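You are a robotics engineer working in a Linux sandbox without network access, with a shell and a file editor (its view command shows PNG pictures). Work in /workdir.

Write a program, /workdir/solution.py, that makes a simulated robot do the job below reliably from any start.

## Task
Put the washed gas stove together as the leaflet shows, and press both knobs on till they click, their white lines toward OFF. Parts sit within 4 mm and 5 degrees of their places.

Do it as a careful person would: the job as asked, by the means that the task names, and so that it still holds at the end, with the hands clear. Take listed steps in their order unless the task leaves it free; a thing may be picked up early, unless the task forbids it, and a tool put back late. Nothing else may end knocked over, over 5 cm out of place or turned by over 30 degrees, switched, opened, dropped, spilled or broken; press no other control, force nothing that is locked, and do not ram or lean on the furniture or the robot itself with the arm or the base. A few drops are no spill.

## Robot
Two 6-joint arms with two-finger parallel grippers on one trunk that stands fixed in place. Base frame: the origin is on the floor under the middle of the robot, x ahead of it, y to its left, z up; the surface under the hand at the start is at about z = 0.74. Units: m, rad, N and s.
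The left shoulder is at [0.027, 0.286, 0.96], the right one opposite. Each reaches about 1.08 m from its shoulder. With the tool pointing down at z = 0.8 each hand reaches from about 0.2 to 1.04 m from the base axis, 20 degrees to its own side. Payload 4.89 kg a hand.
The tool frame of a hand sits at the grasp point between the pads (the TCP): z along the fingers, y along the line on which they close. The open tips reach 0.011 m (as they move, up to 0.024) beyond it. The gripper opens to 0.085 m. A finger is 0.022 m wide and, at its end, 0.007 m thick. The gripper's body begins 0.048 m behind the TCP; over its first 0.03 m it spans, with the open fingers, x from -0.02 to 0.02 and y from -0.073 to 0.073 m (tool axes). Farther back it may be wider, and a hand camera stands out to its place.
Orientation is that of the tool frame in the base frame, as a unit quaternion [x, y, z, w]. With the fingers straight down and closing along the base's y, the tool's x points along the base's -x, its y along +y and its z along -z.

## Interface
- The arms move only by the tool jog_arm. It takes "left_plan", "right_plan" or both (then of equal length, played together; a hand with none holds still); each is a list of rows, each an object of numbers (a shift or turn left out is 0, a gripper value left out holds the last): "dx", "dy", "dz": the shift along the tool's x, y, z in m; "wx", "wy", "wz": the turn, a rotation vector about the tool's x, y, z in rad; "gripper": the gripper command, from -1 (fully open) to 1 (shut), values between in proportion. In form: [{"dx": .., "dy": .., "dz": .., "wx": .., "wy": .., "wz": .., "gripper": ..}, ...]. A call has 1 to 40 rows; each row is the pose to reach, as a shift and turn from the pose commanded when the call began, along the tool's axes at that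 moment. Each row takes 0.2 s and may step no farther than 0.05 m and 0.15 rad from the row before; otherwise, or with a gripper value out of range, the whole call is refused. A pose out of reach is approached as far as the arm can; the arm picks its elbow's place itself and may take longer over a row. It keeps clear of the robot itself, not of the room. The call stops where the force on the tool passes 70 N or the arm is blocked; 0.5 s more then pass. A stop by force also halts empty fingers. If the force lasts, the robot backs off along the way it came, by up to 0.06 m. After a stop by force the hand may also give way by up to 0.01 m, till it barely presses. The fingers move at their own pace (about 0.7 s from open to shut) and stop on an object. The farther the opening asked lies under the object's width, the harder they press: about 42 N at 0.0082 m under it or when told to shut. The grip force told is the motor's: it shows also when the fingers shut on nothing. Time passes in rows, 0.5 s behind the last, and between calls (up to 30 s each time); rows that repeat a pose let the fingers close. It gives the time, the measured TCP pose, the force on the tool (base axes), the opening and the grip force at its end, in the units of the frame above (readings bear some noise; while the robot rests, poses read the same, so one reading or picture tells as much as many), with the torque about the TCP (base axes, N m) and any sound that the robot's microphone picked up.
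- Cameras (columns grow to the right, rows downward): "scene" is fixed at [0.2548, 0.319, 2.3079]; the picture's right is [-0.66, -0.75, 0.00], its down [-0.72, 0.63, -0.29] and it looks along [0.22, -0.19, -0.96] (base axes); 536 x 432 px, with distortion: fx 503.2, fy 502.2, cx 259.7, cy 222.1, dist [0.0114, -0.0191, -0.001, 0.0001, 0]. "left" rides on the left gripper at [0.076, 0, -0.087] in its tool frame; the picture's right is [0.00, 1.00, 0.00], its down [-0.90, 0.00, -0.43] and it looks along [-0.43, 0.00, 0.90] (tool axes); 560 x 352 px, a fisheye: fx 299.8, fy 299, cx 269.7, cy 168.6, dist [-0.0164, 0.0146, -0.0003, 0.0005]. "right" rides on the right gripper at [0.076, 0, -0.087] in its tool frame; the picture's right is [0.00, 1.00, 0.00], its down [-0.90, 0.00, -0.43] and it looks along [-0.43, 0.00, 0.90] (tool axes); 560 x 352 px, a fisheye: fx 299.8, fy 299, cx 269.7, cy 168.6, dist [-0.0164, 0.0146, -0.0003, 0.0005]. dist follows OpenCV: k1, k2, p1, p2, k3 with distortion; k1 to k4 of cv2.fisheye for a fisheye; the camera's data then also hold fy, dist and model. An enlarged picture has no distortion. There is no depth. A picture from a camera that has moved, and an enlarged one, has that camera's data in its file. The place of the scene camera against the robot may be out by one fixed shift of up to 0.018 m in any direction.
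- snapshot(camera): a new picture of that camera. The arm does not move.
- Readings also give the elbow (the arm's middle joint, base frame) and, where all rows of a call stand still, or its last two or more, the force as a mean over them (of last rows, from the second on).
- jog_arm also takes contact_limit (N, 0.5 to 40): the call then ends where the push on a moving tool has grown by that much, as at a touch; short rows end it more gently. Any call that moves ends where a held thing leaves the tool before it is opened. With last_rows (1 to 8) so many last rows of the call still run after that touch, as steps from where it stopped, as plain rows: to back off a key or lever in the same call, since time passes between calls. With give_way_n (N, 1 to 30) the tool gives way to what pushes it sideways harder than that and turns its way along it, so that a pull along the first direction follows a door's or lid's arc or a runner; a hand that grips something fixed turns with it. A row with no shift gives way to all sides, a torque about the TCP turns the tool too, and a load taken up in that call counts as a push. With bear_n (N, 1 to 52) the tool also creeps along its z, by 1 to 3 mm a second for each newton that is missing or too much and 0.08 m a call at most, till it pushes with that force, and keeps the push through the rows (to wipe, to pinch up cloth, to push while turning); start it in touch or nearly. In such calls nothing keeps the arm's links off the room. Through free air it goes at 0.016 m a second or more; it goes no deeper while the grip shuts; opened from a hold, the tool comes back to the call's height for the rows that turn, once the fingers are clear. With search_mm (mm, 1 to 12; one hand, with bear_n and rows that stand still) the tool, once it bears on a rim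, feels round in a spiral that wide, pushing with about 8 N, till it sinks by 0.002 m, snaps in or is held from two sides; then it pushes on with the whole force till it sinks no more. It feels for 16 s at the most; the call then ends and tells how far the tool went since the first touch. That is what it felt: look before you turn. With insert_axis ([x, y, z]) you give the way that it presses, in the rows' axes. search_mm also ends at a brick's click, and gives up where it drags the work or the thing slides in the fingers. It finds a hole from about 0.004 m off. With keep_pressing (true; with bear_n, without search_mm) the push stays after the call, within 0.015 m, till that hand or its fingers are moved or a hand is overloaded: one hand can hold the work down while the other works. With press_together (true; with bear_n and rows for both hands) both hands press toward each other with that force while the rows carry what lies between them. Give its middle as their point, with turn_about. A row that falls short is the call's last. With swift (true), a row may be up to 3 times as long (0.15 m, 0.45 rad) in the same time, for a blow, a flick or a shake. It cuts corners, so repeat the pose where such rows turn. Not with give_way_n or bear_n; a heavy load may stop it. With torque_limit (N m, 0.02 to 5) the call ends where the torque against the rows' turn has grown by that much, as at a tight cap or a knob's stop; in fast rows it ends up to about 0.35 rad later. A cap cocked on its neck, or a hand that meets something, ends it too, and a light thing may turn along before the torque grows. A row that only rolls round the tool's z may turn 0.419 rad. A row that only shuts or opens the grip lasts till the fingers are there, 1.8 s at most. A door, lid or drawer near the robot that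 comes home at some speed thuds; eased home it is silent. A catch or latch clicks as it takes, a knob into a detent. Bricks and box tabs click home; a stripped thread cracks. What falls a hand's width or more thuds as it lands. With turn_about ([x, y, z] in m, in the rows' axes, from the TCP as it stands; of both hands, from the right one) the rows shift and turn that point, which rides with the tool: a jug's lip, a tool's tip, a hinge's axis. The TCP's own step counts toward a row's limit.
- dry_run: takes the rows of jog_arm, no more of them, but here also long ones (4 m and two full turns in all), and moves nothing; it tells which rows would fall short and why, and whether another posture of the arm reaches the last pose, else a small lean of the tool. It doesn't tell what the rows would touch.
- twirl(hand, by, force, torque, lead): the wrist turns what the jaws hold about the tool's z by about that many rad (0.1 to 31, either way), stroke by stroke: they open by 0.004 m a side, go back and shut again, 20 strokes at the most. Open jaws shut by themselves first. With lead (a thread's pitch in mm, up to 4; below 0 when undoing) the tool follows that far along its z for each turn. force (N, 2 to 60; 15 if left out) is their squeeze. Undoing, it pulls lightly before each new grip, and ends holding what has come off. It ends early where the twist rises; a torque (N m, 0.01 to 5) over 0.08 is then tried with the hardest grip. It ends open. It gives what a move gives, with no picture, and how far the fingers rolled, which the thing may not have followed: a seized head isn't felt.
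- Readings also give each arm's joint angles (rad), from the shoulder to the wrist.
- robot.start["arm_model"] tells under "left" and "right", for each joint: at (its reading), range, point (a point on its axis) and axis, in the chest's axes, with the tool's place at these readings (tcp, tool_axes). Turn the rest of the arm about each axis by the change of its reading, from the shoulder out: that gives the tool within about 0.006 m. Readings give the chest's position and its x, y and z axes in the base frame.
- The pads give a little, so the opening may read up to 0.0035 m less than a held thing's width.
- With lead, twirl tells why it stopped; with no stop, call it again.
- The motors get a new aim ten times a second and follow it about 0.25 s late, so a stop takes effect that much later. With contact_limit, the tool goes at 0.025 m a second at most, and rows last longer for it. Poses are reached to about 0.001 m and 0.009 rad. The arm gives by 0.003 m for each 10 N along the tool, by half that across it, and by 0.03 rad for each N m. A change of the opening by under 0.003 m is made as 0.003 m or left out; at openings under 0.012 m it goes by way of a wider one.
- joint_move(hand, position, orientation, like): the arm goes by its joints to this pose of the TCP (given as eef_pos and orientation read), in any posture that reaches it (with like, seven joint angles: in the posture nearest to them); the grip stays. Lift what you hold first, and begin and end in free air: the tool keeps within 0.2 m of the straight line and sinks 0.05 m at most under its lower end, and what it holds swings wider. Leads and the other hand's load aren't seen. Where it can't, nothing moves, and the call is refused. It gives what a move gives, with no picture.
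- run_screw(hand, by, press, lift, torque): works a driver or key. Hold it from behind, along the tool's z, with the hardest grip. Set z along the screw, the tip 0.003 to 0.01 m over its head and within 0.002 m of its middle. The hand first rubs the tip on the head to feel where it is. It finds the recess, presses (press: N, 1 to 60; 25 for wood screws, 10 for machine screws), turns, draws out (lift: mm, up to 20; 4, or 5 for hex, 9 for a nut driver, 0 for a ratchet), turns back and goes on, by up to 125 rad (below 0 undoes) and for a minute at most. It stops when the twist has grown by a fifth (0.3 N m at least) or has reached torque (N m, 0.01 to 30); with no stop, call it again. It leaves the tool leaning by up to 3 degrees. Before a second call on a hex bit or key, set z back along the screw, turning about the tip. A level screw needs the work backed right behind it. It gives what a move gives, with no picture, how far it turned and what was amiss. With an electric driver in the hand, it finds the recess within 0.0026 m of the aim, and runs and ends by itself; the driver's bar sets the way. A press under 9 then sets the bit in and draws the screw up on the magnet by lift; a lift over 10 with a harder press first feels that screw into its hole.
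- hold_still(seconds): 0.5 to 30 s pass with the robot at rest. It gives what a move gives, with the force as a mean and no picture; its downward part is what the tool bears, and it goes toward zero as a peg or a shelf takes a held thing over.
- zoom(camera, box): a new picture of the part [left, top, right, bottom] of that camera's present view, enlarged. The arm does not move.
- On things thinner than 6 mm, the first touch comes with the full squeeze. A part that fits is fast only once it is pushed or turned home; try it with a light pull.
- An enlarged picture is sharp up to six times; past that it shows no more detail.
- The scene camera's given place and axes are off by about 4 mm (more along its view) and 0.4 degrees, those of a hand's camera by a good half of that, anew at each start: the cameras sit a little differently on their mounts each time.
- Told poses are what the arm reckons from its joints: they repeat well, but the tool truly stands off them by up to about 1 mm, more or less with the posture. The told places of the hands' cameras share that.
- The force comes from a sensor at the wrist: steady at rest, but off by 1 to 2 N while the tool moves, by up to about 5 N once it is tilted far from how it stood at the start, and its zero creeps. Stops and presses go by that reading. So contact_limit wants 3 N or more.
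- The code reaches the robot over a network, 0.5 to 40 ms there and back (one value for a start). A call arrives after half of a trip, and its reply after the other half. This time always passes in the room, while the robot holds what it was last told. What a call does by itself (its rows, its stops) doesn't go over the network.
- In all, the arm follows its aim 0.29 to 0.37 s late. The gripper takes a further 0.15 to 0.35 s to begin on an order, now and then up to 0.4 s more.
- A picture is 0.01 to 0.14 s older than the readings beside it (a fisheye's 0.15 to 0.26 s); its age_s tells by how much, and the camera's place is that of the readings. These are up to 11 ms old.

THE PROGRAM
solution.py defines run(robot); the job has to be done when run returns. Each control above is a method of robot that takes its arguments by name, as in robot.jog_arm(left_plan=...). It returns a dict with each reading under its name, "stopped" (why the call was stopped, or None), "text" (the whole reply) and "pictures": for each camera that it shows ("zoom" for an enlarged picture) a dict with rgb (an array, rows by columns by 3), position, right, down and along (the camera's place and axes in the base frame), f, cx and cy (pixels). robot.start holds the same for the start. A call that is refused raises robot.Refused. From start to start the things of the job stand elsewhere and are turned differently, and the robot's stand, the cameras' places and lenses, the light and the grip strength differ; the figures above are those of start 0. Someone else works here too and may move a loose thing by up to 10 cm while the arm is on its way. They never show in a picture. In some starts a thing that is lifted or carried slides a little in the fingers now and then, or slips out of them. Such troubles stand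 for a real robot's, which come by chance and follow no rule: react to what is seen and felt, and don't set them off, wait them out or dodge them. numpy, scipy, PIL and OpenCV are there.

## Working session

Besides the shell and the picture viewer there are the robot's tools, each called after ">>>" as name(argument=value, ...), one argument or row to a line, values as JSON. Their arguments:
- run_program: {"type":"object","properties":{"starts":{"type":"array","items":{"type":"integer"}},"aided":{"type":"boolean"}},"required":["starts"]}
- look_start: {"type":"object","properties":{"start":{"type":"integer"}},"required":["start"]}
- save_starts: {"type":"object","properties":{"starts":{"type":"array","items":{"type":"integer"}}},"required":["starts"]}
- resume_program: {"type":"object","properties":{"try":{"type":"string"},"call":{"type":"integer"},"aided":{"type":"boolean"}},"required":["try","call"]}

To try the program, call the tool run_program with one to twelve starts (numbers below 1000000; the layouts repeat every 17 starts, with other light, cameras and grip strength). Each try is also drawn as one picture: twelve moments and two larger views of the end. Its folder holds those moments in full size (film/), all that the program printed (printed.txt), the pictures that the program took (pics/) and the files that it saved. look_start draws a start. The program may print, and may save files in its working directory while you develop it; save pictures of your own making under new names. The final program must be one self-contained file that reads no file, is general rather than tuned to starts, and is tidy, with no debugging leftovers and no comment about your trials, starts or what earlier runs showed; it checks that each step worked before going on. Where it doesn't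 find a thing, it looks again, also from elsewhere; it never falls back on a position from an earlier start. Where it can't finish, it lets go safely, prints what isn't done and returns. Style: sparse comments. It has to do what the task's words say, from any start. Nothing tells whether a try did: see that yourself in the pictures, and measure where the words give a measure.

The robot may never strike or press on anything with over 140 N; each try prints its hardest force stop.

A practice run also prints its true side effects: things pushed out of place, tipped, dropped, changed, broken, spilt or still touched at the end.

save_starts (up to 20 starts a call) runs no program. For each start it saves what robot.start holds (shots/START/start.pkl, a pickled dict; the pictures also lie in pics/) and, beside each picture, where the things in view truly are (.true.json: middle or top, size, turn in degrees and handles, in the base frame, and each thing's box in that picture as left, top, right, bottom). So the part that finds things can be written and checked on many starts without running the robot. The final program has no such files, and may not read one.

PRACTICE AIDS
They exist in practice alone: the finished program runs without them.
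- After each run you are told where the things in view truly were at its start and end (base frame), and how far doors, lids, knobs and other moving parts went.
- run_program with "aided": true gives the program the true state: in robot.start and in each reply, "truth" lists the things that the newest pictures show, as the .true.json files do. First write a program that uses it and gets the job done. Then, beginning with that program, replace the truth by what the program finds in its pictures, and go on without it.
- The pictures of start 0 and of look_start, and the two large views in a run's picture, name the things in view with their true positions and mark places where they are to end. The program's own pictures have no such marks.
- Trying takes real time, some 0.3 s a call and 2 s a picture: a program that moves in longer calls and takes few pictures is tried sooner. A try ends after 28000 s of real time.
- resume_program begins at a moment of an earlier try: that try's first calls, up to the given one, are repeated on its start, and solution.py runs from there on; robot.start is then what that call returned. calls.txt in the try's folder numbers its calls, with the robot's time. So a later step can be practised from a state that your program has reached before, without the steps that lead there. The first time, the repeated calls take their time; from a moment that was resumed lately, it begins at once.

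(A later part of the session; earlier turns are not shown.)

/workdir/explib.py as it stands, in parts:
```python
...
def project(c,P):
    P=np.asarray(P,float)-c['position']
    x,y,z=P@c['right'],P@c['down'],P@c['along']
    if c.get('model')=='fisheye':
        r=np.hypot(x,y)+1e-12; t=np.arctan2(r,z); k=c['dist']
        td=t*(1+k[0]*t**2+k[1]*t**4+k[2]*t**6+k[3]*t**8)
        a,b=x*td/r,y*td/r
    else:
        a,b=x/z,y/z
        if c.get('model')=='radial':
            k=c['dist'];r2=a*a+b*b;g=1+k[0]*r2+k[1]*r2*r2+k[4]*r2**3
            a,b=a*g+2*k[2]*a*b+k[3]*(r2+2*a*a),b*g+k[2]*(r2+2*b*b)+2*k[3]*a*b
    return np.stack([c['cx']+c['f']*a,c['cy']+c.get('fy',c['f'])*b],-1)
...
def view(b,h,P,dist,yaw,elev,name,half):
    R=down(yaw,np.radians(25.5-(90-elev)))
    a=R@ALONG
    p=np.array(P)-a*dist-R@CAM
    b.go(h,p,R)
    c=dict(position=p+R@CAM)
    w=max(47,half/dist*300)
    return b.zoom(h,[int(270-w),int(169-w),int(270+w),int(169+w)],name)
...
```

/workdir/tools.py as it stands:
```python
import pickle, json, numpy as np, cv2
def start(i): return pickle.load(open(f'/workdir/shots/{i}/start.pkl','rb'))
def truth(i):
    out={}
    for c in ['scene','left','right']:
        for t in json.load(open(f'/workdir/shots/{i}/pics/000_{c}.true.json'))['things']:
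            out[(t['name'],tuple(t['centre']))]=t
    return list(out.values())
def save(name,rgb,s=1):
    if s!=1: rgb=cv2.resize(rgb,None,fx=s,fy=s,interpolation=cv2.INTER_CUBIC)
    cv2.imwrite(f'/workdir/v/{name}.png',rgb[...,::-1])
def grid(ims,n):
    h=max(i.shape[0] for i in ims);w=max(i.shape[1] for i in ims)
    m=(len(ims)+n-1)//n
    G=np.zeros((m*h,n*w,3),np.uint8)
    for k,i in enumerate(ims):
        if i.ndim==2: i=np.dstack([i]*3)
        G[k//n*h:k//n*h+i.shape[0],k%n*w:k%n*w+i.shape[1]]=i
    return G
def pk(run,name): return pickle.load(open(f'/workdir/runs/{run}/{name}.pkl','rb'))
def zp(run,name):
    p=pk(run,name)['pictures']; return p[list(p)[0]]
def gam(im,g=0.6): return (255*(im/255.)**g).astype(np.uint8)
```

View /workdir/v/a.png

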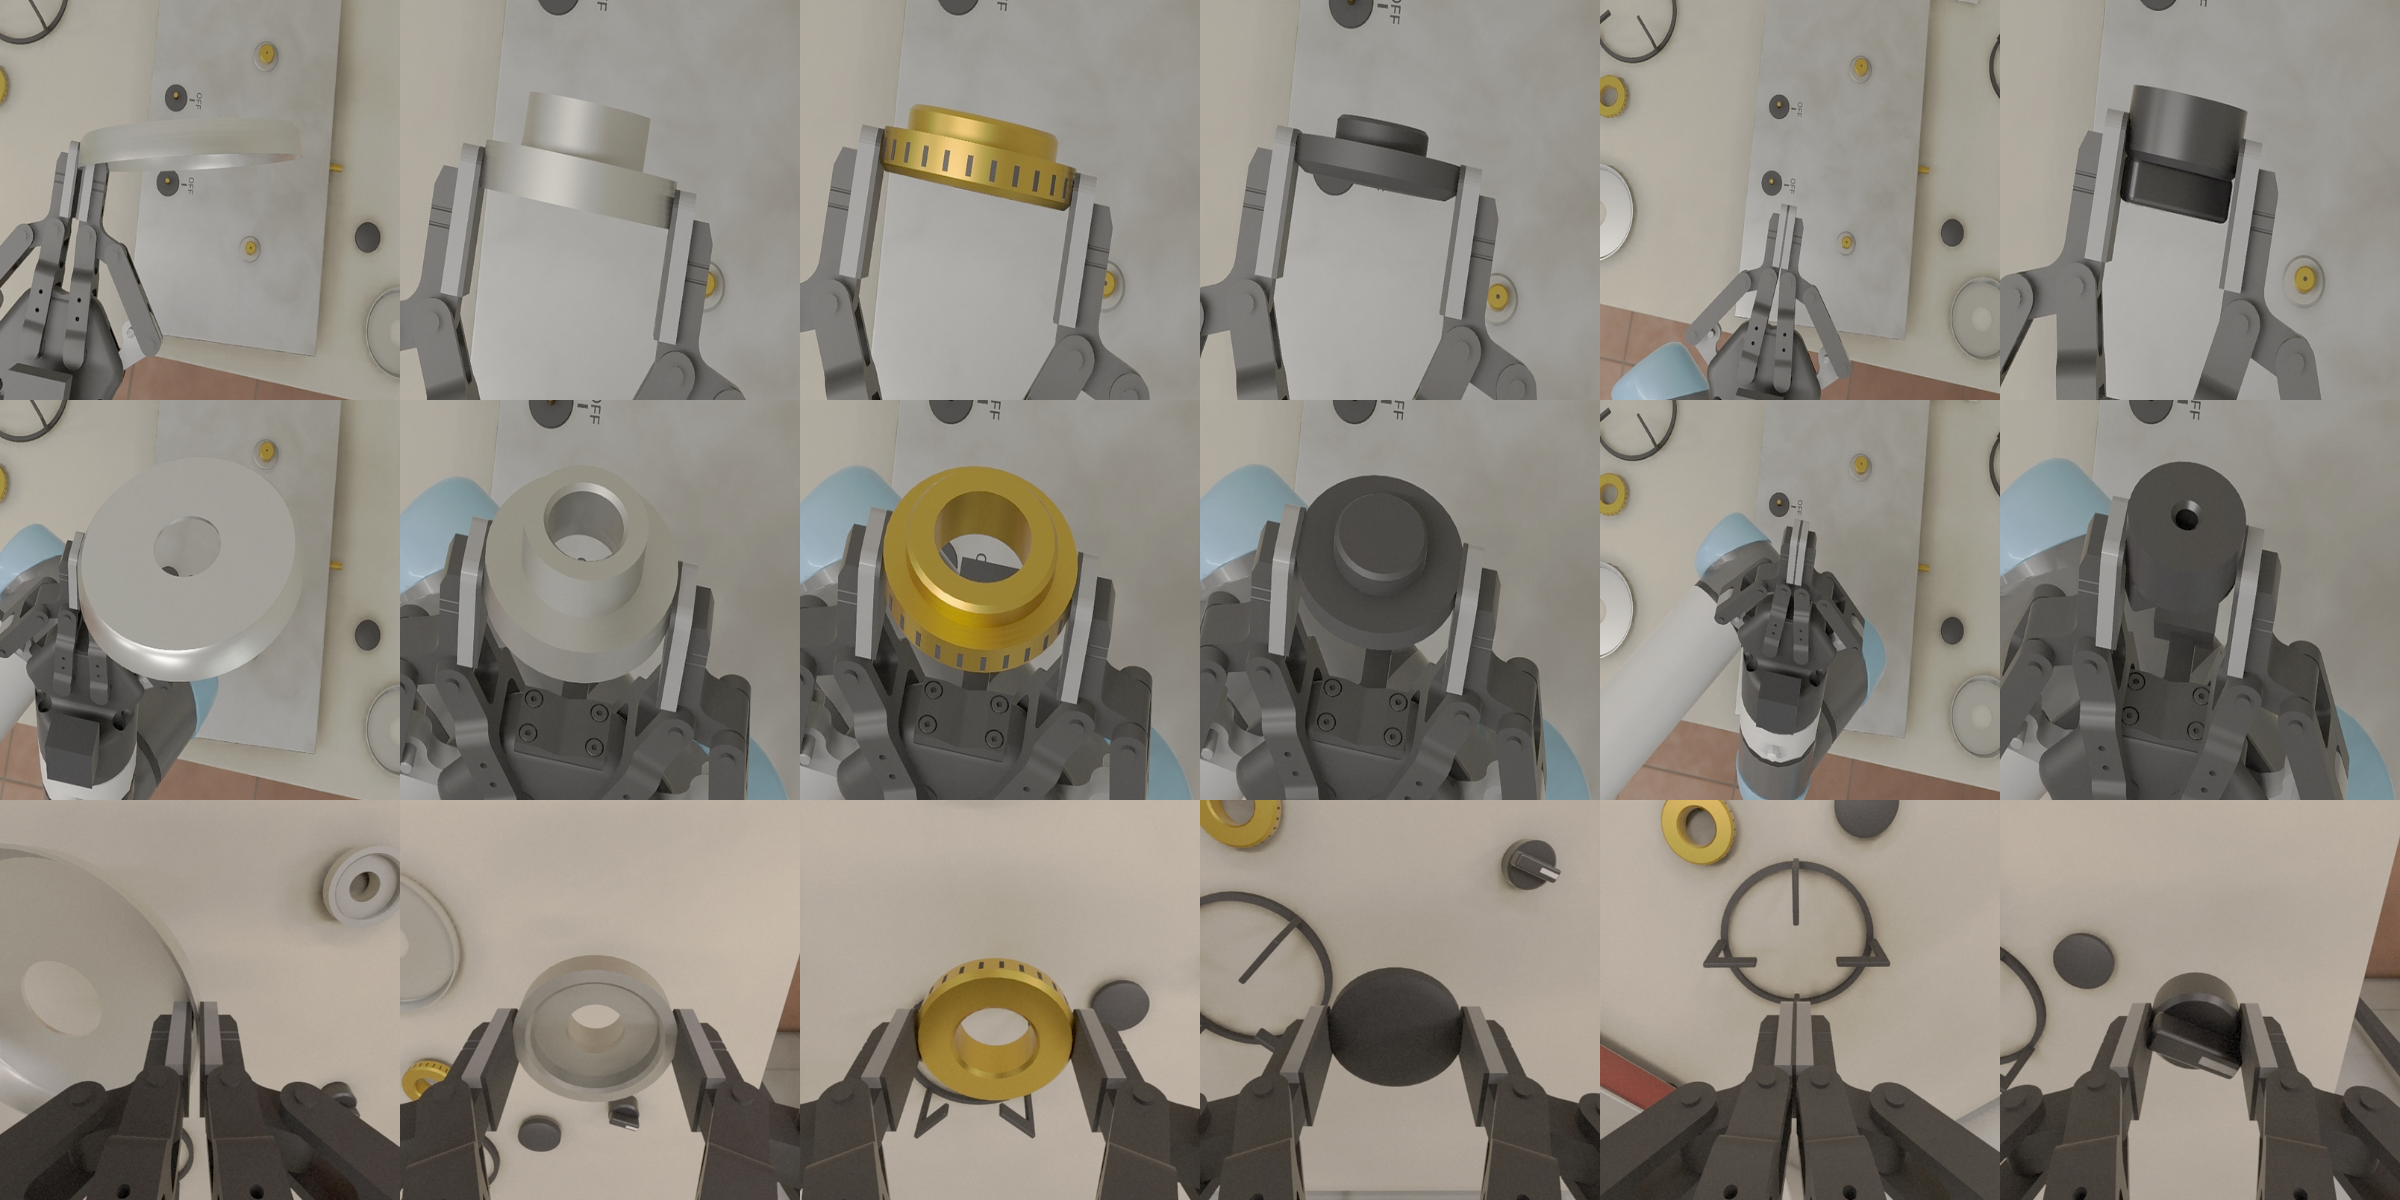

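```bash
cd /workdir; cat > meas.py <<'E'
from tools import *
from explib import project
from scipy.optimize import least_squares
from scipy.ndimage import map_coordinates, gaussian_filter
from scipy.spatial.transform import Rotation as Rot
r='003_start4'
T={t['name'].replace(' ','_')+('L' if t['centre'][1]>0 else 'R'):t for t in pk(r,'stove_snap')['truth']}
# circles: r,z,fixed flags, views(arc)
A='all';N='near';F='far'
M={'large_burner_baseL':[(30,26,'rz',A),(25.3,26,'z',A),(24,24.5,'',F),(24,19,'',F),(11,19,'',A)],
'large_flame_ringL':[(28.5,18,'z',A),(30,16.5,'r',N),(16,18,'z',A),(14.5,16.5,'',F),(30,7,'r',N+'o')],
'large_drip_panL':[(68,16,'rz',A),(66.3,16,'z',A),(62.5,1.5,'',F),(19.5,1.5,'',A)],
'large_burner_capL':[(26,13,'r',A),(26,7,'r',N+'o')],
'small_burner_baseR':[(23,26,'rz',A),(18.3,26,'z',A),(17,24.5,'',F),(17,19,'',F),(8,19,'',A)],
'small_flame_ringR':[(21.5,18,'z',A),(23,16.5,'r',N),(9,18,'z',A),(7.5,16.5,'',F),(23,7,'r',N+'o')],
'small_drip_panR':[(56,16,'rz',A),(54.3,16,'z',A),(50.5,1.5,'',F),(16.5,1.5,'',A)],
'small_burner_capR':[(19,13,'r',A),(19,7,'r',N+'o')],
'stove_knobR':[(18,15,'r',N),(16.5,17,'',N),(18,0,'rz',N+'o')],
'stove_knobL':[(18,15,'r',N),(16.5,17,'',N),(18,0,'rz',N+'o')],
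'large_pan_supportL':[(75.5,6,'',F),(69.5,6,'',N),(75.5,0,'z',N+'o'),(69.5,0,'z',F)],
'small_pan_supportR':[(63.5,6,'',F),(57.5,6,'',N),(63.5,0,'z',N+'o'),(57.5,0,'z',F)],
'stoveaL':[(8.8,86,'z',A),(10,85,'',N),(18.5,68,'',N),(17,70,'',N),(10,70,'',N+'o')],
'stovebL':[(6,86,'z',A),(7.2,85,'',N),(15.5,68,'',N),(14,70,'',N),(7,70,'',N+'o')],
'stovecL':[(17,66,'',A),(2,82,'',A),(3,81,'',N),(3,67,'',N+'o')],
'stovedL':[(17,66,'',A),(2,82,'',A),(3,81,'',N),(3,67,'',N+'o')]}
C0={k:np.array(T[k]['centre'][:2]) for k in M if k in T}
C0.update(stoveaL=np.array([0.660,0.125]),stovebL=np.array([0.660,-0.105]),stovecL=np.array([0.531,0.062]),stovedL=np.array([0.531,-0.042]))
pics={(k,v):zp(r,(k[:-1] if k.startswith('stove') and 'knob' not in k else k)+'_'+v) for k in M for v in ['top','obl']}
for p in pics.values(): p['g']=gaussian_filter(gam(p['rgb']).astype(float),(1,1,0))
idx={};x0=[]
def add(key,v): idx[key]=len(x0);x0.append(v)
for s in 'LR':
    for j in range(6): add((s,j),0)
for k in M:
    add((k,'x'),C0[k][0]*1000);add((k,'y'),C0[k][1]*1000)
    for v in ['top','obl']:
        for j in range(3): add((k,v,j),0)
    for i,c in enumerate(M[k]):
        add((k,i,'r'),c[0]);add((k,i,'z'),c[1])
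x0=np.array(x0,float);x=x0.copy()
def cam(x,k,v):
    p=pics[k,v];s=k[-1];d=x[idx[s,0]:idx[s,0]+6]
    Rc=np.c_[p['right'],p['down'],p['along']]
    R2=Rc@Rot.from_rotvec(np.radians(d[3:])).as_matrix()
    return dict(p,position=p['position']+Rc@d[:3]/1000+x[idx[k,v,0]:idx[k,v,0]+3]/1000,right=R2[:,0],down=R2[:,1],along=R2[:,2])
def ang(c,v):
    if c[3].endswith('o') and v=='top': return np.array([])
    if c[3]==A or v=='top': return np.linspace(0,2*np.pi,90,endpoint=False)
    return np.linspace(-1.1,1.1,40)+(np.pi if c[3].startswith(N) else 0)
def pts(x,k,i,a):
    rr,z=x[idx[k,i,'r']],x[idx[k,i,'z']]
    return np.c_[x[idx[k,'x']]+rr*np.cos(a),x[idx[k,'y']]+rr*np.sin(a),740+z+0*a]/1000
# coarse: per picture shift
for k in M:
    for v in ['top','obl']:
        c=cam(x,k,v);g=pics[k,v]['g'];G=np.sqrt((np.gradient(g,axis=0)**2+np.gradient(g,axis=1)**2).sum(2));G=gaussian_filter(np.minimum(G,6),1.5)
        U=np.vstack([project(c,pts(x,k,i,ang(cc,v))) for i,cc in enumerate(M[k]) if len(ang(cc,v))])
        best=max(((map_coordinates(G,[U[:,1]+dv,U[:,0]+du],order=1).mean(),du,dv) for du in range(-36,37,2) for dv in range(-36,37,2)))
        pics[k,v]['sh']=np.array(best[1:],float)
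for it,rad in enumerate([6,5,4,3,2.5,2]):
    obs=[]
    for k in M:
        for v in ['top','obl']:
            c=cam(x,k,v)
            for i,cc in enumerate(M[k]):
                a=ang(cc,v)
                if not len(a): continue
                u=project(c,pts(x,k,i,a));t=project(c,pts(x,k,i,a+1e-3))-u;n=np.c_[t[:,1],-t[:,0]];n/=np.linalg.norm(n,axis=1)[:,None]
                if it==0: u=u+pics[k,v]['sh']
                s=np.arange(-rad-.5,rad+.6,.25);Q=u[:,None]+s[None,:,None]*n[:,None]
                pr=np.stack([map_coordinates(pics[k,v]['g'][...,ch],[Q[...,1],Q[...,0]],order=1,mode='nearest') for ch in range(3)],-1)
                d=np.linalg.norm(pr[:,4:]-pr[:,:-4],axis=2);j=d.argmax(1);ok=(j>0)&(j<d.shape[1]-1)&(d.max(1)>2)
                obs.append((k,v,i,a[ok],(u+s[j+2][:,None]*n)[ok],n[ok]))
    def res(x):
        o=[];cs={}
        for k,v,i,a,q,n in obs:
            if (k,v) not in cs: cs[k,v]=cam(x,k,v)
            e=((project(cs[k,v],pts(x,k,i,a))-q)*n).sum(1); o.append(e)
        pri=[]
        for key,j in idx.items():
            if key[0] in 'LR': w=1/2.2 if key[1]<3 else 1/0.25
            elif key[-1] in 'xy' if isinstance(key[-1],str) else False: w=1/0.7 if 'stove' not in key[0] or 'knob' in key[0] else 0.01
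            elif key[1] in('top','obl'): w=1/0.2
            else: w=50 if key[2] in M[key[0]][key[1]][2] else 0.1
            pri.append((x[j]-x0[j])*w)
        e=np.concatenate(o); e=np.sign(e)*np.sqrt(2*(np.sqrt(1+e*e*4)-1))*0.3 if it else e*0.3
        return np.r_[e,pri]
    x=least_squares(res,x,max_nfev=6).x
for s in 'LR': print(s,np.round(x[idx[s,0]:idx[s,0]+6],2))
ims=[]
for k in M:
    print(k,np.round([x[idx[k,'x']],x[idx[k,'y']]],1).tolist(),[(round(float(x[idx[k,i,'r']]),2),round(float(x[idx[k,i,'z']]),2)) for i in range(len(M[k]))])
    im=gam(pics[k,'obl']['rgb']).copy();c=cam(x,k,'obl')
    for i,cc in enumerate(M[k]):
        for u in project(c,pts(x,k,i,ang(cc,'obl'))): cv2.circle(im,(int(round(u[0])),int(round(u[1]))),2,(255,0,0),-1)
    ims.append(cv2.resize(im,(380,380),interpolation=cv2.INTER_AREA))
save('a',grid(ims,4))
E
python3 meas.py
```

```text
L [-0.58 -0.7   0.4  -0.04  0.39  0.04]
R [ 2.01  0.6   3.3   0.03 -0.02 -0.1 ]
large_burner_baseL [491.9, 490.1] [(30.0, 26.0), (25.45, 26.0), (22.83, 25.79), (23.97, 17.92), (11.53, 18.02)]
large_flame_ringL [608.4, 576.4] [(28.0, 18.0), (29.99, 15.9), (16.46, 18.0), (15.02, 16.32), (30.0, 6.94)]
large_drip_panL [581.7, 343.4] [(68.0, 16.0), (66.38, 16.0), (61.34, 4.83), (19.92, 1.97)]
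large_burner_capL [853.5, 507.2] [(26.0, 13.53), (26.0, 7.16)]
small_burner_baseR [468.5, -513.2] [(23.01, 26.0), (18.47, 26.0), (16.19, 25.53), (17.05, 17.94), (7.71, 19.22)]
small_flame_ringR [681.0, -539.0] [(21.03, 18.0), (23.02, 15.92), (9.49, 18.0), (7.23, 17.52), (23.0, 6.82)]
small_drip_panR [544.3, -326.1] [(55.99, 16.0), (54.38, 16.0), (49.99, 1.78), (16.77, 3.49)]
small_burner_capR [731.6, -281.4] [(19.01, 12.23), (19.0, 5.63)]
stove_knobR [592.9, -535.7] [(18.0, 16.12), (16.14, 16.66), (18.0, 0.0)]
stove_knobL [832.1, 187.8] [(18.0, 15.86), (16.01, 17.88), (18.0, 0.0)]
large_pan_supportL [754.2, 373.1] [(74.82, 10.07), (68.25, 6.75), (74.45, -0.0), (70.15, 0.0)]
small_pan_supportR [892.0, -339.8] [(63.66, 6.27), (56.64, 3.13), (61.92, 0.0), (57.78, 0.0)]
stoveaL [659.9, 127.3] [(9.55, 86.0), (9.56, 86.06), (19.04, 70.14), (17.03, 72.23), (10.93, 71.93)]
stovebL [660.0, -108.1] [(6.54, 86.01), (7.44, 87.41), (16.04, 70.06), (14.01, 72.18), (7.95, 71.98)]
stovecL [530.9, 62.6] [(16.84, 71.28), (2.04, 86.47), (2.09, 84.03), (2.87, 72.62)]
stovedL [531.4, -43.3] [(16.88, 70.53), (2.04, 85.76), (2.08, 83.31), (2.93, 71.88)]
```

View /workdir/v/a.png

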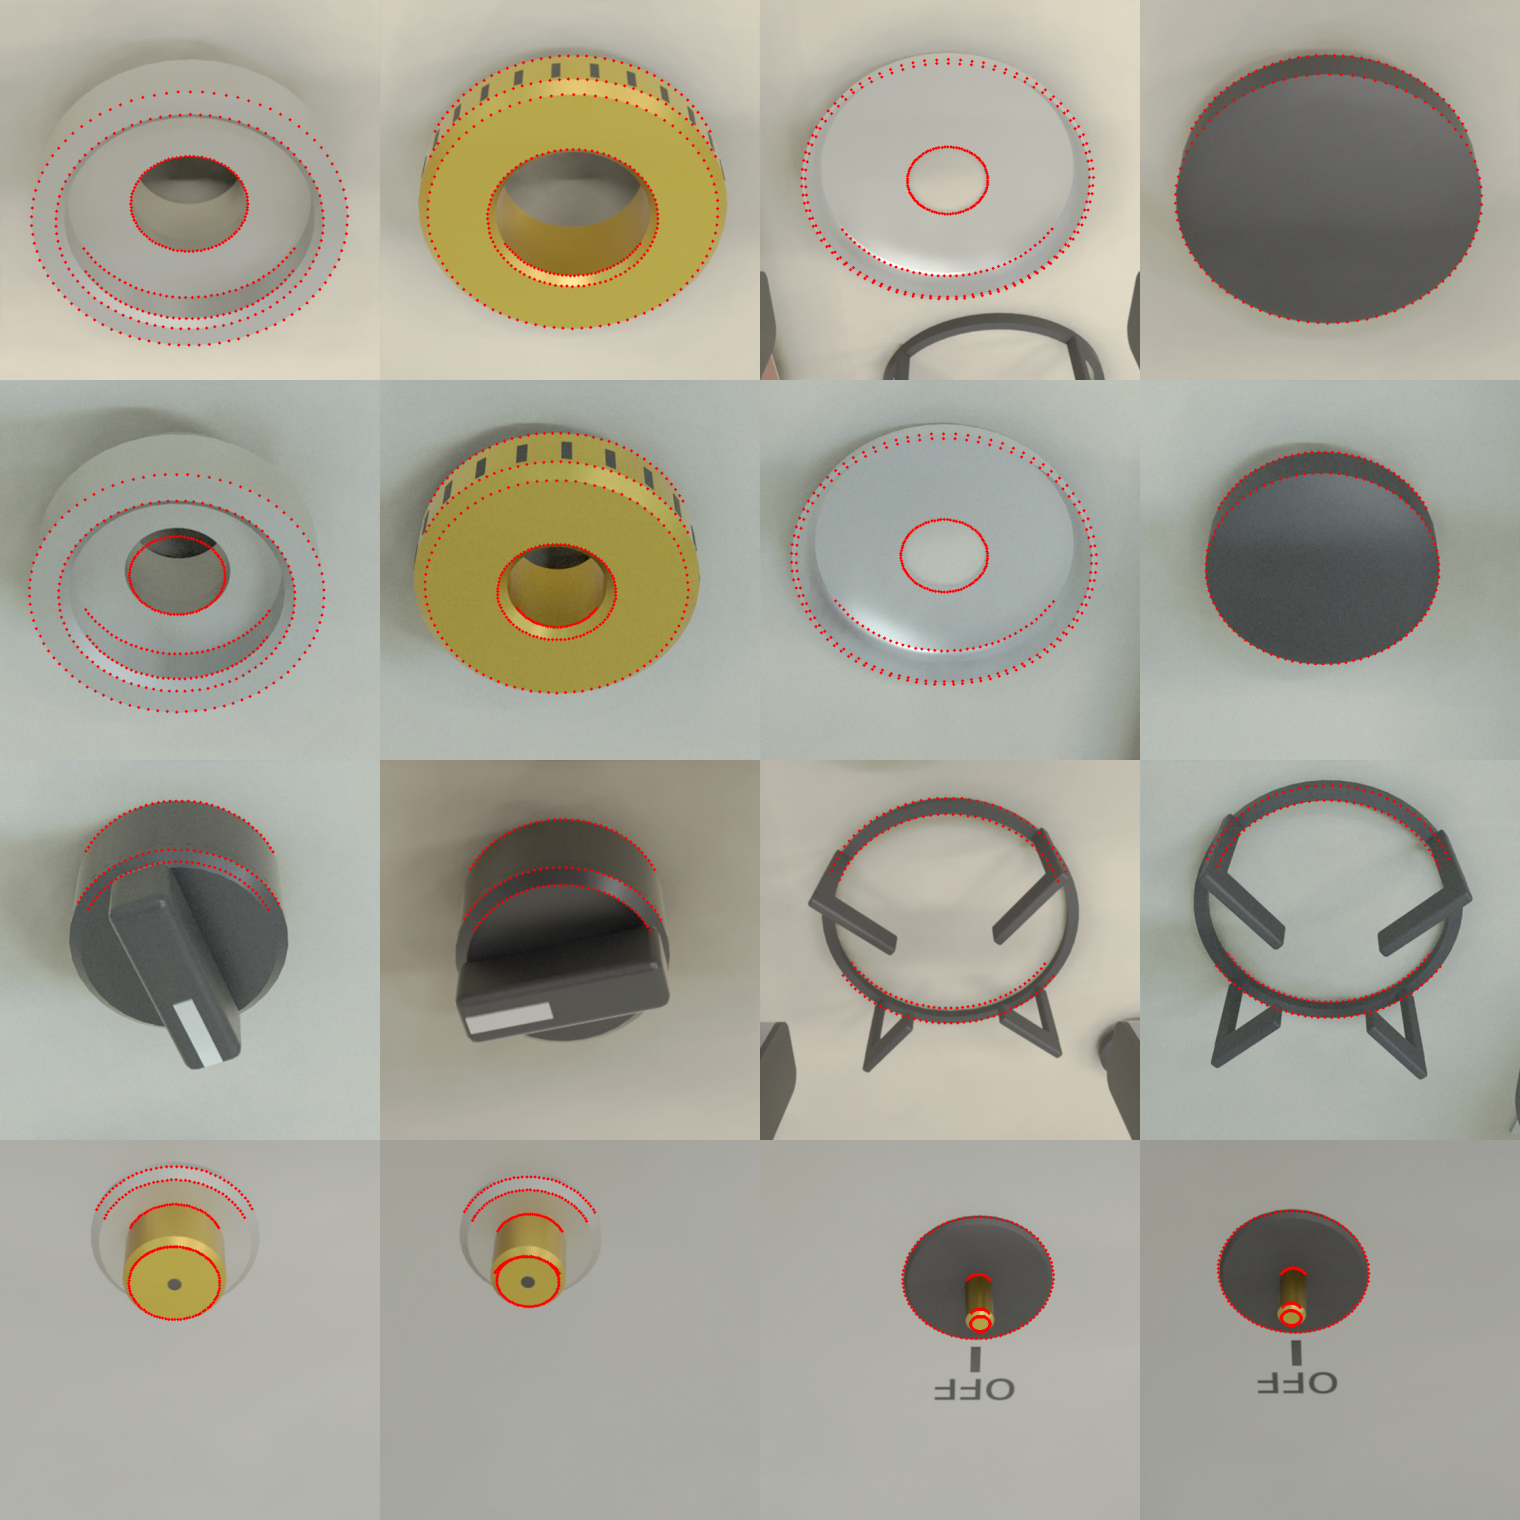

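```bash
mkdir -p /workdir/src; cd /workdir; cat > src/a_geom.py <<'E'
"""Assembles the two-burner gas stove in the leaflet's order and presses its knobs on."""
import itertools

import cv2
import numpy as np
from scipy.ndimage import maximum_filter
from scipy.spatial import cKDTree
from scipy.spatial.transform import Rotation

MM = 0.001
DEG = np.pi / 180
TABLE = 0.74
UP = np.array([0.0, 0.0, 1.0])


# ---------------------------------------------------------------- poses

def rot(vector):
    return Rotation.from_rotvec(vector).as_matrix()


def rotvec(matrix):
    return Rotation.from_matrix(matrix).as_rotvec()


def pose(position=(0, 0, 0), turn=None):
    out = np.eye(4)
    out[:3, 3] = position
    if turn is not None:
        out[:3, :3] = turn
    return out


def upright(x, y, z, yaw=0.0):
    return pose((x, y, z), rot(UP * yaw))


def inverse(frame):
    return pose(-frame[:3, :3].T @ frame[:3, 3], frame[:3, :3].T)


def apply(frame, points):
    return points @ frame[:3, :3].T + frame[:3, 3]


def shifted(frame, shift):
    return pose(frame[:3, 3] + shift, frame[:3, :3])


def raised(frame, height):
    return shifted(frame, UP * height)


def turned(frame, vector, about):
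    turn = rot(vector)
    return pose(about + turn @ (frame[:3, 3] - about), turn @ frame[:3, :3])


def between(a, b, share):
    turn = rot(rotvec(b[:3, :3] @ a[:3, :3].T) * share)
    return pose(a[:3, 3] + (b[:3, 3] - a[:3, 3]) * share, turn @ a[:3, :3])


def unit(vectors):
    return vectors / (np.linalg.norm(vectors, axis=-1, keepdims=True) + 1e-12)


def wrap(angle, period=2 * np.pi):
    return (angle + period / 2) % period - period / 2


def yaw_of(frame):
    return np.arctan2(frame[1, 0] - frame[0, 1], frame[0, 0] + frame[1, 1])


def tilt_of(frame):
    return np.arccos(np.clip(frame[2, 2], -1, 1))


def gap(a, b):
    return np.linalg.norm(a[:3, 3] - b[:3, 3])


def flat_gap(a, b):
    return np.linalg.norm(a[:2, 3] - b[:2, 3])


# ---------------------------------------------------------------- solids

class Shape:
    """A turned profile (r, z, anticlockwise) plus boxes (x, y, z ranges and a yaw), in mm."""

    CELL, PAD = 0.25 * MM, 30 * MM

    def __init__(self, profile=(), boxes=(), lines=(), shade="steel"):
        self.shade = shade
        self.profile = np.array(profile, float).reshape(-1, 2) * MM
        self.lines = np.array(lines, float).reshape(-1, 2, 3) * MM
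        spans = np.array([box[:3] for box in boxes], float).reshape(-1, 3, 2) * MM
        self.box_middle = spans.mean(2)
        self.box_half = np.abs(spans[..., 1] - spans[..., 0]) / 2
        self.box_turn = np.array([rot(UP * DEG * sum(box[3:])) for box in boxes]).reshape(-1, 3, 3)
        if len(self.profile):
            self._tabulate()
        self.skin, self.skin_normal = self._skin()
        self.height = self.skin[:, 2].max()
        self.radius = np.hypot(self.skin[:, 0], self.skin[:, 1]).max()
        self.middle = UP * (self.height + self.skin[:, 2].min()) / 2
        self.reach = np.linalg.norm(self.skin - self.middle, axis=1).max()

    def _tabulate(self):
        top = self.profile.max(0) + self.PAD
        self.origin = np.array([0, self.profile[:, 1].min() - self.PAD])
        grid = np.stack(np.meshgrid(np.arange(0, top[0], self.CELL),
                                    np.arange(self.origin[1], top[1], self.CELL), indexing="ij"), -1)
        nearest = np.full(grid.shape[:2], np.inf)
        inside = np.zeros(grid.shape[:2], bool)
        for a, b in zip(self.profile, np.roll(self.profile, -1, 0)):
            if a[0] or b[0]:
                along = np.clip((grid - a) @ (b - a) / ((b - a) @ (b - a)), 0, 1)
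                away = np.linalg.norm(grid - a - along[..., None] * (b - a), axis=-1)
                nearest = np.minimum(nearest, away)
            if a[1] != b[1]:
                cross = a[0] + (grid[..., 1] - a[1]) * (b[0] - a[0]) / (b[1] - a[1])
                inside ^= ((a[1] > grid[..., 1]) != (b[1] > grid[..., 1])) & (grid[..., 0] < cross)
        self.table = np.where(inside, -nearest, nearest)
        side = np.roll(self.profile, -1, 0) - self.profile
        self.side_normal = unit(np.c_[side[:, 1], -side[:, 0]])

    def _skin(self):
        points, normals = [], []
        for k, (a, b) in enumerate(zip(self.profile, np.roll(self.profile, -1, 0))):
            if a[0] or b[0]:
                count = int(np.linalg.norm(b - a) / (6 * MM)) + 2
                for r, z in np.linspace(a + (b - a) * 0.02, b + (a - b) * 0.02, count):
                    radial = circle(int(r / MM * 0.7) + 4)
                    points.append(radial * r + UP * z)
                    normals.append(radial * self.side_normal[k, 0] + UP * self.side_normal[k, 1])
        for middle, half, turn in zip(self.box_middle, self.box_half, self.box_turn):
            ticks = [np.linspace(-1, 1, min(int(h / (3 * MM)) + 3, 9)) for h in half]
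            grid = np.stack(np.meshgrid(*ticks), -1).reshape(-1, 3)
            grid = grid[np.abs(grid).max(1) == 1]
            points.append((grid * half + middle) @ turn.T)
            normals.append(unit(np.trunc(grid)) @ turn.T)
        return np.vstack(points), np.vstack(normals)

    def distance(self, points):
        """Signed distance of points (in the shape's frame) from its surface."""
        out = np.full(len(points), np.inf)
        if len(self.profile):
            cell = (np.c_[np.hypot(points[:, 0], points[:, 1]), points[:, 2]] - self.origin) / self.CELL
            within = np.clip(cell, 0, np.array(self.table.shape) - 1)
            index = np.rint(within).astype(int)
            out = self.table[index[:, 0], index[:, 1]] + np.abs(cell - within).max(1) * self.CELL
        for middle, half, turn in zip(self.box_middle, self.box_half, self.box_turn):
            x, y, z = (np.abs(points @ turn - middle) - half).T
            outer = np.sqrt(np.maximum(x, 0) ** 2 + np.maximum(y, 0) ** 2 + np.maximum(z, 0) ** 2)
            out = np.minimum(out, outer + np.minimum(np.maximum(np.maximum(x, y), z), 0))
        return out

    def edges(self, eye, spacing):
        """Rows of point, tangent, outward normal and weight for the edges that face the eye."""
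        rows = []
        crease = 0.25 if self.shade == "black" else 0.7

        def add(points, tangents, one, other):
            sight = unit(eye - points)
            facing = np.c_[(sight * one).sum(1), (sight * other).sum(1)]
            weight = np.where(facing.min(1) > 0, crease, 1.0)
            shown = (facing.max(1) > 0.03) & ((facing.min(1) < 0) | (facing.min(1) > 0.05))
            outward = np.broadcast_to(unit(one + other), points.shape)
            rows.append(np.c_[points, np.broadcast_to(tangents, points.shape), outward, weight][shown])

        def run(a, b):
            count = max(int(np.linalg.norm(b - a) / spacing), 1)
            return a + np.outer((np.arange(count) + 0.5) / count, b - a), unit(b - a)

        for k, (r, z) in enumerate(self.profile):
            before, after = self.side_normal[k - 1], self.side_normal[k]
            if r and before @ after < 0.9:
                radial = circle(max(int(2 * np.pi * r / spacing), 10))
                add(radial * r + UP * z, np.cross(UP, radial),
                    radial * before[0] + UP * before[1], radial * after[0] + UP * after[1])
            r2, z2 = self.profile[(k + 1) % len(self.profile)]
            if after[0] > 0.5 and abs(z2 - z) > 3 * MM:
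                grazing = (r - after[1] * (eye[2] - z) / after[0]) / (np.hypot(*eye[:2]) + 1e-9)
                for sign in (1, -1) if abs(grazing) < 1 else ():
                    angle = np.arctan2(eye[1], eye[0]) + sign * np.arccos(grazing)
                    radial = np.array([np.cos(angle), np.sin(angle), 0])
                    points, tangent = run(radial * r + UP * z, radial * r2 + UP * z2)
                    tail = np.r_[tangent, radial * after[0] + UP * after[1], 1.0]
                    rows.append(np.c_[points, np.tile(tail, (len(points), 1))])
        for middle, half, turn in zip(self.box_middle, self.box_half, self.box_turn):
            for k, s, t in itertools.product(range(3), (1, -1), (1, -1)):
                along, one, other = turn.T[k], turn.T[k - 1] * s, turn.T[k - 2] * t
                centre = turn @ middle + one * half[k - 1] + other * half[k - 2]
                add(*run(centre - along * half[k], centre + along * half[k]), one, other)
        for a, b in self.lines:
            points, tangent = run(a, b)
            tail = np.r_[tangent, UP, 1.5]
            rows.append(np.c_[points, np.tile(tail, (len(points), 1))])
        return np.vstack(rows)


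def circle(count):
    angle = np.arange(count) * 2 * np.pi / count
    return np.c_[np.cos(angle), np.sin(angle), np.zeros(count)]


def distance_to(bodies, points):
    """Distance of points from the nearest of some (shape, pose) bodies."""
    out = np.full(len(points), np.inf)
    for shape, frame in bodies:
        local = (points - frame[:3, 3]) @ frame[:3, :3]
        rough = np.linalg.norm(local - shape.middle, axis=1) - shape.reach
        near = rough < 0.03
        if near.any():
            rough[near] = shape.distance(local[near])
        out = np.minimum(out, rough)
    return out


def in_sight(points, eye, bodies):
    way = unit(eye - points)
    length = np.linalg.norm(eye - points, axis=1) - 0.04
    bodies = [(shape, frame) for shape, frame in bodies if len(points) and (np.linalg.norm(
        np.cross(apply(frame, shape.middle) - eye, way), axis=1).min() < shape.reach)]
    gone = np.zeros(len(points))
    clear = np.ones(len(points), bool)
    active = np.arange(len(points))
    for _ in range(40):
        if not len(active):
            break
        room = distance_to(bodies, points[active] + way[active] * gone[active, None])
        clear[active[room < 0]] = False
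        gone[active] += np.maximum(room, 0.7 * MM)
        active = active[clear[active] & (gone[active] < length[active])]
    return clear


def moved(bodies, frame):
    return [(shape, frame @ local) for shape, local in bodies]

E
cat > src/b_shapes.py <<'E'

def outline(x0, x1, y0, y1, z):
    corners = [(x0, y0, z), (x1, y0, z), (x1, y1, z), (x0, y1, z)]
    return list(zip(corners, corners[1:] + corners[:1]))


def pan_shape(r, hole):
    return Shape([(hole, 0), (r - 4, 0), (r, 16), (r - 1.6, 16), (r - 5.5, 1.5), (hole, 1.5)])


def base_shape(r, bore, stem):
    return Shape([(bore + 1.5, 0), (stem, 0), (stem, 14), (r, 14), (r, 26), (r - 4.5, 26),
                  (r - 6, 24.5), (r - 6, 18), (bore, 18), (bore, 1.5)])


def ring_shape(r, bore):
    return Shape([(bore, 0), (r - 8, 0), (r - 6.5, 1.5), (r - 6.5, 7), (r, 7), (r, 16), (r - 2, 18),
                  (bore + 1.5, 18), (bore, 16.5)], shade="brass")


def cap_shape(r, plug):
    return Shape([(0, 0), (plug - 1.5, 0), (plug, 1.5), (plug, 7), (r, 7), (r, 13.5),
                  (r * 0.6, 15.2), (0, 16)], shade="black")


def support_shape(r, inner):
    arms = [box + (yaw,) for yaw in (45, 135, 225, 315) for box in (
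        ((r - 8, r), (-2.4, 2.4), (0, 63)), ((inner, r), (-2.4, 2.4), (53, 63)))]
    return Shape([(r - 6, 0), (r, 0), (r, 6), (r - 6, 6)], arms, shade="black")


def jet_shape(r):
    return Shape([(0, 0), (r + 8, 0), (r + 8, 4), (r + 6, 6), (r, 6), (r, 18.5), (r - 1.5, 20), (0, 20)])


KNOB = Shape([(4.5, 0), (18, 0), (18, 16), (16, 18), (0, 18), (0, 14), (3, 14), (3, 1.5)],
             [((-17, 17), (-4.8, 4.8), (17, 29))], outline(3, 16, -1.5, 1.5, 29), "black")
SPINDLE = Shape([(0, 0), (17, 0), (17, 5), (16, 6), (3, 6), (3, 19), (2, 20), (0, 20)])

E
cat > src/c_vision.py <<'E'

# ---------------------------------------------------------------- vision

class Picture:
    """An undistorted picture with its camera, its sharp edges and the hand that hides part of it."""

    BINS = 12

    def __init__(self, data, correction=np.zeros(3), hand=()):
        self.rgb = np.asarray(data["rgb"])
        self.eye = np.asarray(data["position"], float) + correction
        self.axes = np.array([data["right"], data["down"], data["along"]], float)
        self.focal = float(data["f"])
        self.centre = np.array([data["cx"], data["cy"]], float)
        self.size = np.array(self.rgb.shape[1::-1])
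        self.hand = list(hand)
        self._find_edges()

    def _find_edges(self):
        self.smooth = cv2.GaussianBlur(self.rgb.astype(np.float32), (0, 0), 1.3)
        gx = cv2.Sobel(self.smooth, cv2.CV_32F, 1, 0, scale=1 / 8)
        gy = cv2.Sobel(self.smooth, cv2.CV_32F, 0, 1, scale=1 / 8)
        xx, yy, xy = (gx * gx).sum(2), (gy * gy).sum(2), (gx * gy).sum(2)
        strength = np.sqrt((xx + yy + np.hypot(xx - yy, 2 * xy)) / 2)
        angle = np.arctan2(2 * xy, xx - yy) / 2
        nx, ny = np.cos(angle), np.sin(angle)
        v, u = np.indices(strength.shape, np.float32)

        def across(step):
            return cv2.remap(strength, u + step * nx, v + step * ny, cv2.INTER_LINEAR,
                             borderMode=cv2.BORDER_REPLICATE)

        before, after = across(-1), across(1)
        rise = strength - np.minimum(across(-4), across(4))
        noise = max(np.percentile(strength, 25), 0.12)
        ridge = (strength > before) & (strength >= after) & (rise > np.maximum(2.0 * noise, 0.35 * strength))
        count, label = cv2.connectedComponents(ridge.astype(np.uint8))
        mass = np.bincount(label[ridge], np.minimum(rise[ridge] / noise, 12), count)
        ridge &= mass[label] > 45
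        step = (0.5 * (before - after) / (before + after - 2 * strength - 1e-9))[ridge]
        angle = angle[ridge]
        self.edge_at = np.c_[u[ridge] + step * nx[ridge], v[ridge] + step * ny[ridge]]
        self.tree = cKDTree(np.vstack([self.key(self.edge_at, angle), np.full(4, 1e5)]))
        self.edge_at = np.vstack([self.edge_at, np.full(2, 1e5)])
        self.chamfer = np.empty((self.BINS,) + ridge.shape, np.float32)
        for k in range(self.BINS):
            free = np.ones(ridge.shape, np.uint8)
            free[ridge] = np.abs(wrap(angle - k * np.pi / self.BINS, np.pi)) > 17 * DEG
            self.chamfer[k] = np.minimum(cv2.distanceTransform(free, cv2.DIST_L2, 3), 99)

    @staticmethod
    def key(pixels, angle):
        return np.c_[pixels, 3.5 * np.cos(2 * angle), 3.5 * np.sin(2 * angle)]

    def project(self, points):
        local = (points - self.eye) @ self.axes.T
        return self.centre + self.focal * local[..., :2] / np.maximum(local[..., 2:], 1e-3)

    def shows(self, points, margin=4):
        pixels = self.project(points)
        return ((pixels > margin) & (pixels < self.size - 1 - margin)).all(-1)

    def on_plane(self, pixels, z):
        rays = np.c_[(pixels - self.centre) / self.focal, np.ones(len(pixels))] @ self.axes
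        return self.eye + rays * (z - self.eye[2]) / np.minimum(rays[:, 2:], -0.2)

    def scale_at(self, point):
        """Pixels a metre."""
        return self.focal / max((point - self.eye) @ self.axes[2], 0.02)

    def normal_angle(self, points, tangents):
        step = self.project(points + tangents * 1e-4) - self.project(points)
        return np.arctan2(step[..., 0], -step[..., 1])

    def edge_distance(self, pixels, angle):
        u = np.clip(pixels[..., 0] + 0.5, 0, self.size[0] - 1).astype(int)
        v = np.clip(pixels[..., 1] + 0.5, 0, self.size[1] - 1).astype(int)
        return self.chamfer[np.rint(angle * self.BINS / np.pi).astype(int) % self.BINS, v, u]

    def colours(self, points):
        u, v = np.clip(np.rint(self.project(points)), 0, self.size - 1).astype(int).T
        return self.smooth[v, u]

    def contour(self, bodies, others=(), spacing=6):
        """Points, tangents and weights of the bodies' edges that this picture should show."""
        rows = []
        for shape, frame in bodies:
            scale = self.scale_at(apply(frame, shape.middle))
            edge = shape.edges(apply(inverse(frame), self.eye), spacing / scale)
            turn = frame[:3, :3].T
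            rows.append(np.c_[apply(frame, edge[:, :3]), edge[:, 3:6] @ turn, edge[:, 6:9] @ turn, edge[:, 9]])
        rows = np.vstack(rows)
        rows = rows[self.shows(rows[:, :3])]
        rows = rows[in_sight(rows[:, :3] + rows[:, 6:9] * 0.45 * MM, self.eye,
                             list(bodies) + list(others) + self.hand)]
        return rows[:, :3], rows[:, 3:6], rows[:, 9]


class Match:
    """A fitted pose, the share of expected edges found there, and how many were expected."""

    def __init__(self, frame, score=0.0, count=0, doubt=np.inf):
        self.pose, self.score, self.count, self.doubt = frame, score, count, doubt


def fit(bodies, start, pictures, spread, others=(), rounds=2, tries=1500):
    """Moves bodies (given in a frame at start) onto the pictures' edges.

    spread: how far the pose may be off along and about the base's x, y, z; 0 holds that fixed.
    """
    random = np.random.default_rng(0)
    spread = np.array(spread, float)
    frame, total = start.copy(), np.zeros(6)
    pivot_local = np.mean([apply(local, shape.middle) for shape, local in bodies], 0)
    for stage in range(rounds):
        pivot = apply(frame, pivot_local)
        views = []
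        for picture in pictures:
            points, tangents, weight = picture.contour(moved(bodies, frame), others)
            if len(points) > 3:
                views.append((picture, points, tangents, weight))
        if not views:
            return Match(frame)
        linear = [_linearise(picture, points, tangents, pivot) for picture, points, tangents, _ in views]
        weights = np.concatenate([view[3] for view in views])
        step = _search(views, linear, spread * 0.3 ** stage, random, tries)
        for blur in (2.5, 1.8, 1.2, 0.9, 0.8, 0.8):
            slope, error = [], []
            for picture, points, tangents, _ in views:
                turn = rot(step[3:])
                pixels, angle, jacobian = _linearise(picture, (points - pivot) @ turn.T + pivot + step[:3],
                                                     tangents @ turn.T, pivot + step[:3])
                normal = np.c_[np.cos(angle), np.sin(angle)]
                away, index = picture.tree.query(picture.key(pixels, angle))
                off = ((picture.edge_at[index] - pixels) * normal).sum(1)
                error.append(np.where(away < 2.5 + blur, off, 99))
                slope.append(np.einsum("ni,nij->nj", normal, jacobian) * spread)
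            slope, error = np.vstack(slope), np.concatenate(error)
            trust = weights * np.exp(-0.5 * (error / blur) ** 2)
            stiffness = slope.T @ (slope * trust[:, None]) + 2 * np.eye(6)
            pull = slope.T @ (trust * error) - 2 * (total + step) / np.where(spread > 0, spread, 1)
            step = step + np.linalg.solve(stiffness, pull) * spread
        frame = shifted(turned(frame, step[3:], pivot), step[:3])
        total += step
    score = (weights * np.exp(-0.5 * (error / 1.2) ** 2)).sum() / weights.sum()
    doubt = np.sqrt((np.diag(np.linalg.inv(stiffness)) * spread ** 2)[:2].sum())
    return Match(frame, score, weights.sum(), doubt)


def _linearise(picture, points, tangents, pivot):
    pixels = picture.project(points)
    moves = [np.broadcast_to(axis, points.shape) for axis in np.eye(3)]
    moves += [np.cross(axis, points - pivot) for axis in np.eye(3)]
    jacobian = (picture.project(points + np.array(moves) * 1e-5) - pixels) / 1e-5
    return pixels, picture.normal_angle(points, tangents), jacobian.transpose(1, 2, 0)


def _search(views, linear, spread, random, tries):
    """Annealed random search for the small motion that brings the most edges together."""
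    count = sum(len(view[1]) for view in views)
    keep = slice(None, None, count // 200 + 1)
    sway = np.sqrt(np.mean(np.concatenate([((each[2] * spread) ** 2).sum((1, 2)) for each in linear])))
    steps, width = np.zeros((1, 6)), 1.0
    while True:
        noise = random.normal(size=(tries, 6)) * spread * width
        steps = np.vstack([steps, steps[random.integers(len(steps), size=tries)] + noise])
        blur = max(1.2, 0.2 * sway * width)
        merit = 0
        for (picture, _, _, weight), (pixels, angle, jacobian) in zip(views, linear):
            shift = (steps @ jacobian[keep].reshape(-1, 6).T).reshape(len(steps), -1, 2)
            away = picture.edge_distance(pixels[keep] + shift, angle[keep])
            merit = merit + (1 / (1 + (away / blur) ** 2)) @ weight[keep]
        steps = steps[np.argsort(-merit)[:tries // 40]]
        if sway * width < 2:
            return steps[0]
        width *= 0.45

E
cat > build.sh <<'E'
#!/bin/bash
cd /workdir; cat src/[a-y]_*.py > sol.py
E
chmod +x build.sh; ./build.sh
cat >> tools.py <<'E'
def overlay(pic,bodies,others=(),size=None,edges=False,sp=8):
    im=gam(pic.rgb).copy()
    if edges:
        for u,v in pic.edge_at[:-1]: im[min(int(v+.5),im.shape[0]-1),min(int(u+.5),im.shape[1]-1)]=(0,255,0)
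    if len(bodies):
        P,T,W=pic.contour(bodies,others,sp)
        for u,w in zip(pic.project(P),W): cv2.circle(im,(int(round(u[0]*16)),int(round(u[1]*16))),22,(255,0,0) if w>=1 else (0,80,255),-1,cv2.LINE_AA,4)
    return cv2.resize(im,(size,int(size*im.shape[0]/im.shape[1])),interpolation=cv2.INTER_AREA) if size else im
E
cat > t1.py <<'E'
from tools import *
from sol import *
import time
r='003_start4'
T={t['name'].replace(' ','_')+('L' if t['centre'][1]>0 else 'R'):t for t in pk(r,'stove_snap')['truth']}
S={'large_pan_supportL':support_shape(75.5,32),'small_pan_supportR':support_shape(63.5,25),'stove_knobL':KNOB,'stove_knobR':KNOB}
ims=[]
for v in ['top','obl']:
  for k,s in S.items():
    t0=time.time();p=Picture(zp(r,k+'_'+v));t1=time.time()
    m=fit([(s,np.eye(4))],upright(*T[k]['centre'][:2],0.74,T[k]['yaw']*DEG),[p],[.003,.003,.003,0,0,.02])
    print(k,v,np.round(m.pose[:3,3],4),round(yaw_of(m.pose)/DEG,1),round(m.score,2),int(m.count),round(t1-t0,2),round(time.time()-t1,2))
    ims.append(overlay(p,[(s,m.pose)],edges=True,size=480))
save('a',grid(ims,4))
E
python3 t1.py
```

```text
large_pan_supportL top [0.7546 0.3713 0.7425] 97.2 0.72 781 0.1 0.1
small_pan_supportR top [ 0.8903 -0.3419  0.7439] 175.3 0.58 761 0.07 0.09
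stove_knobL top [0.8326 0.187  0.7406] -165.7 0.39 324 0.06 0.06
stove_knobR top [ 0.592  -0.5384  0.7435] -68.1 0.36 434 0.06 0.07
large_pan_supportL obl [0.755  0.3732 0.7433] 94.9 0.47 870 0.07 0.09
small_pan_supportR obl [ 0.8892 -0.3415  0.7444] 174.1 0.41 971 0.06 0.1
stove_knobL obl [0.8328 0.1872 0.7399] -166.0 0.33 431 0.06 0.07
stove_knobR obl [ 0.5912 -0.5369  0.7422] -67.9 0.36 420 0.06 0.07
```

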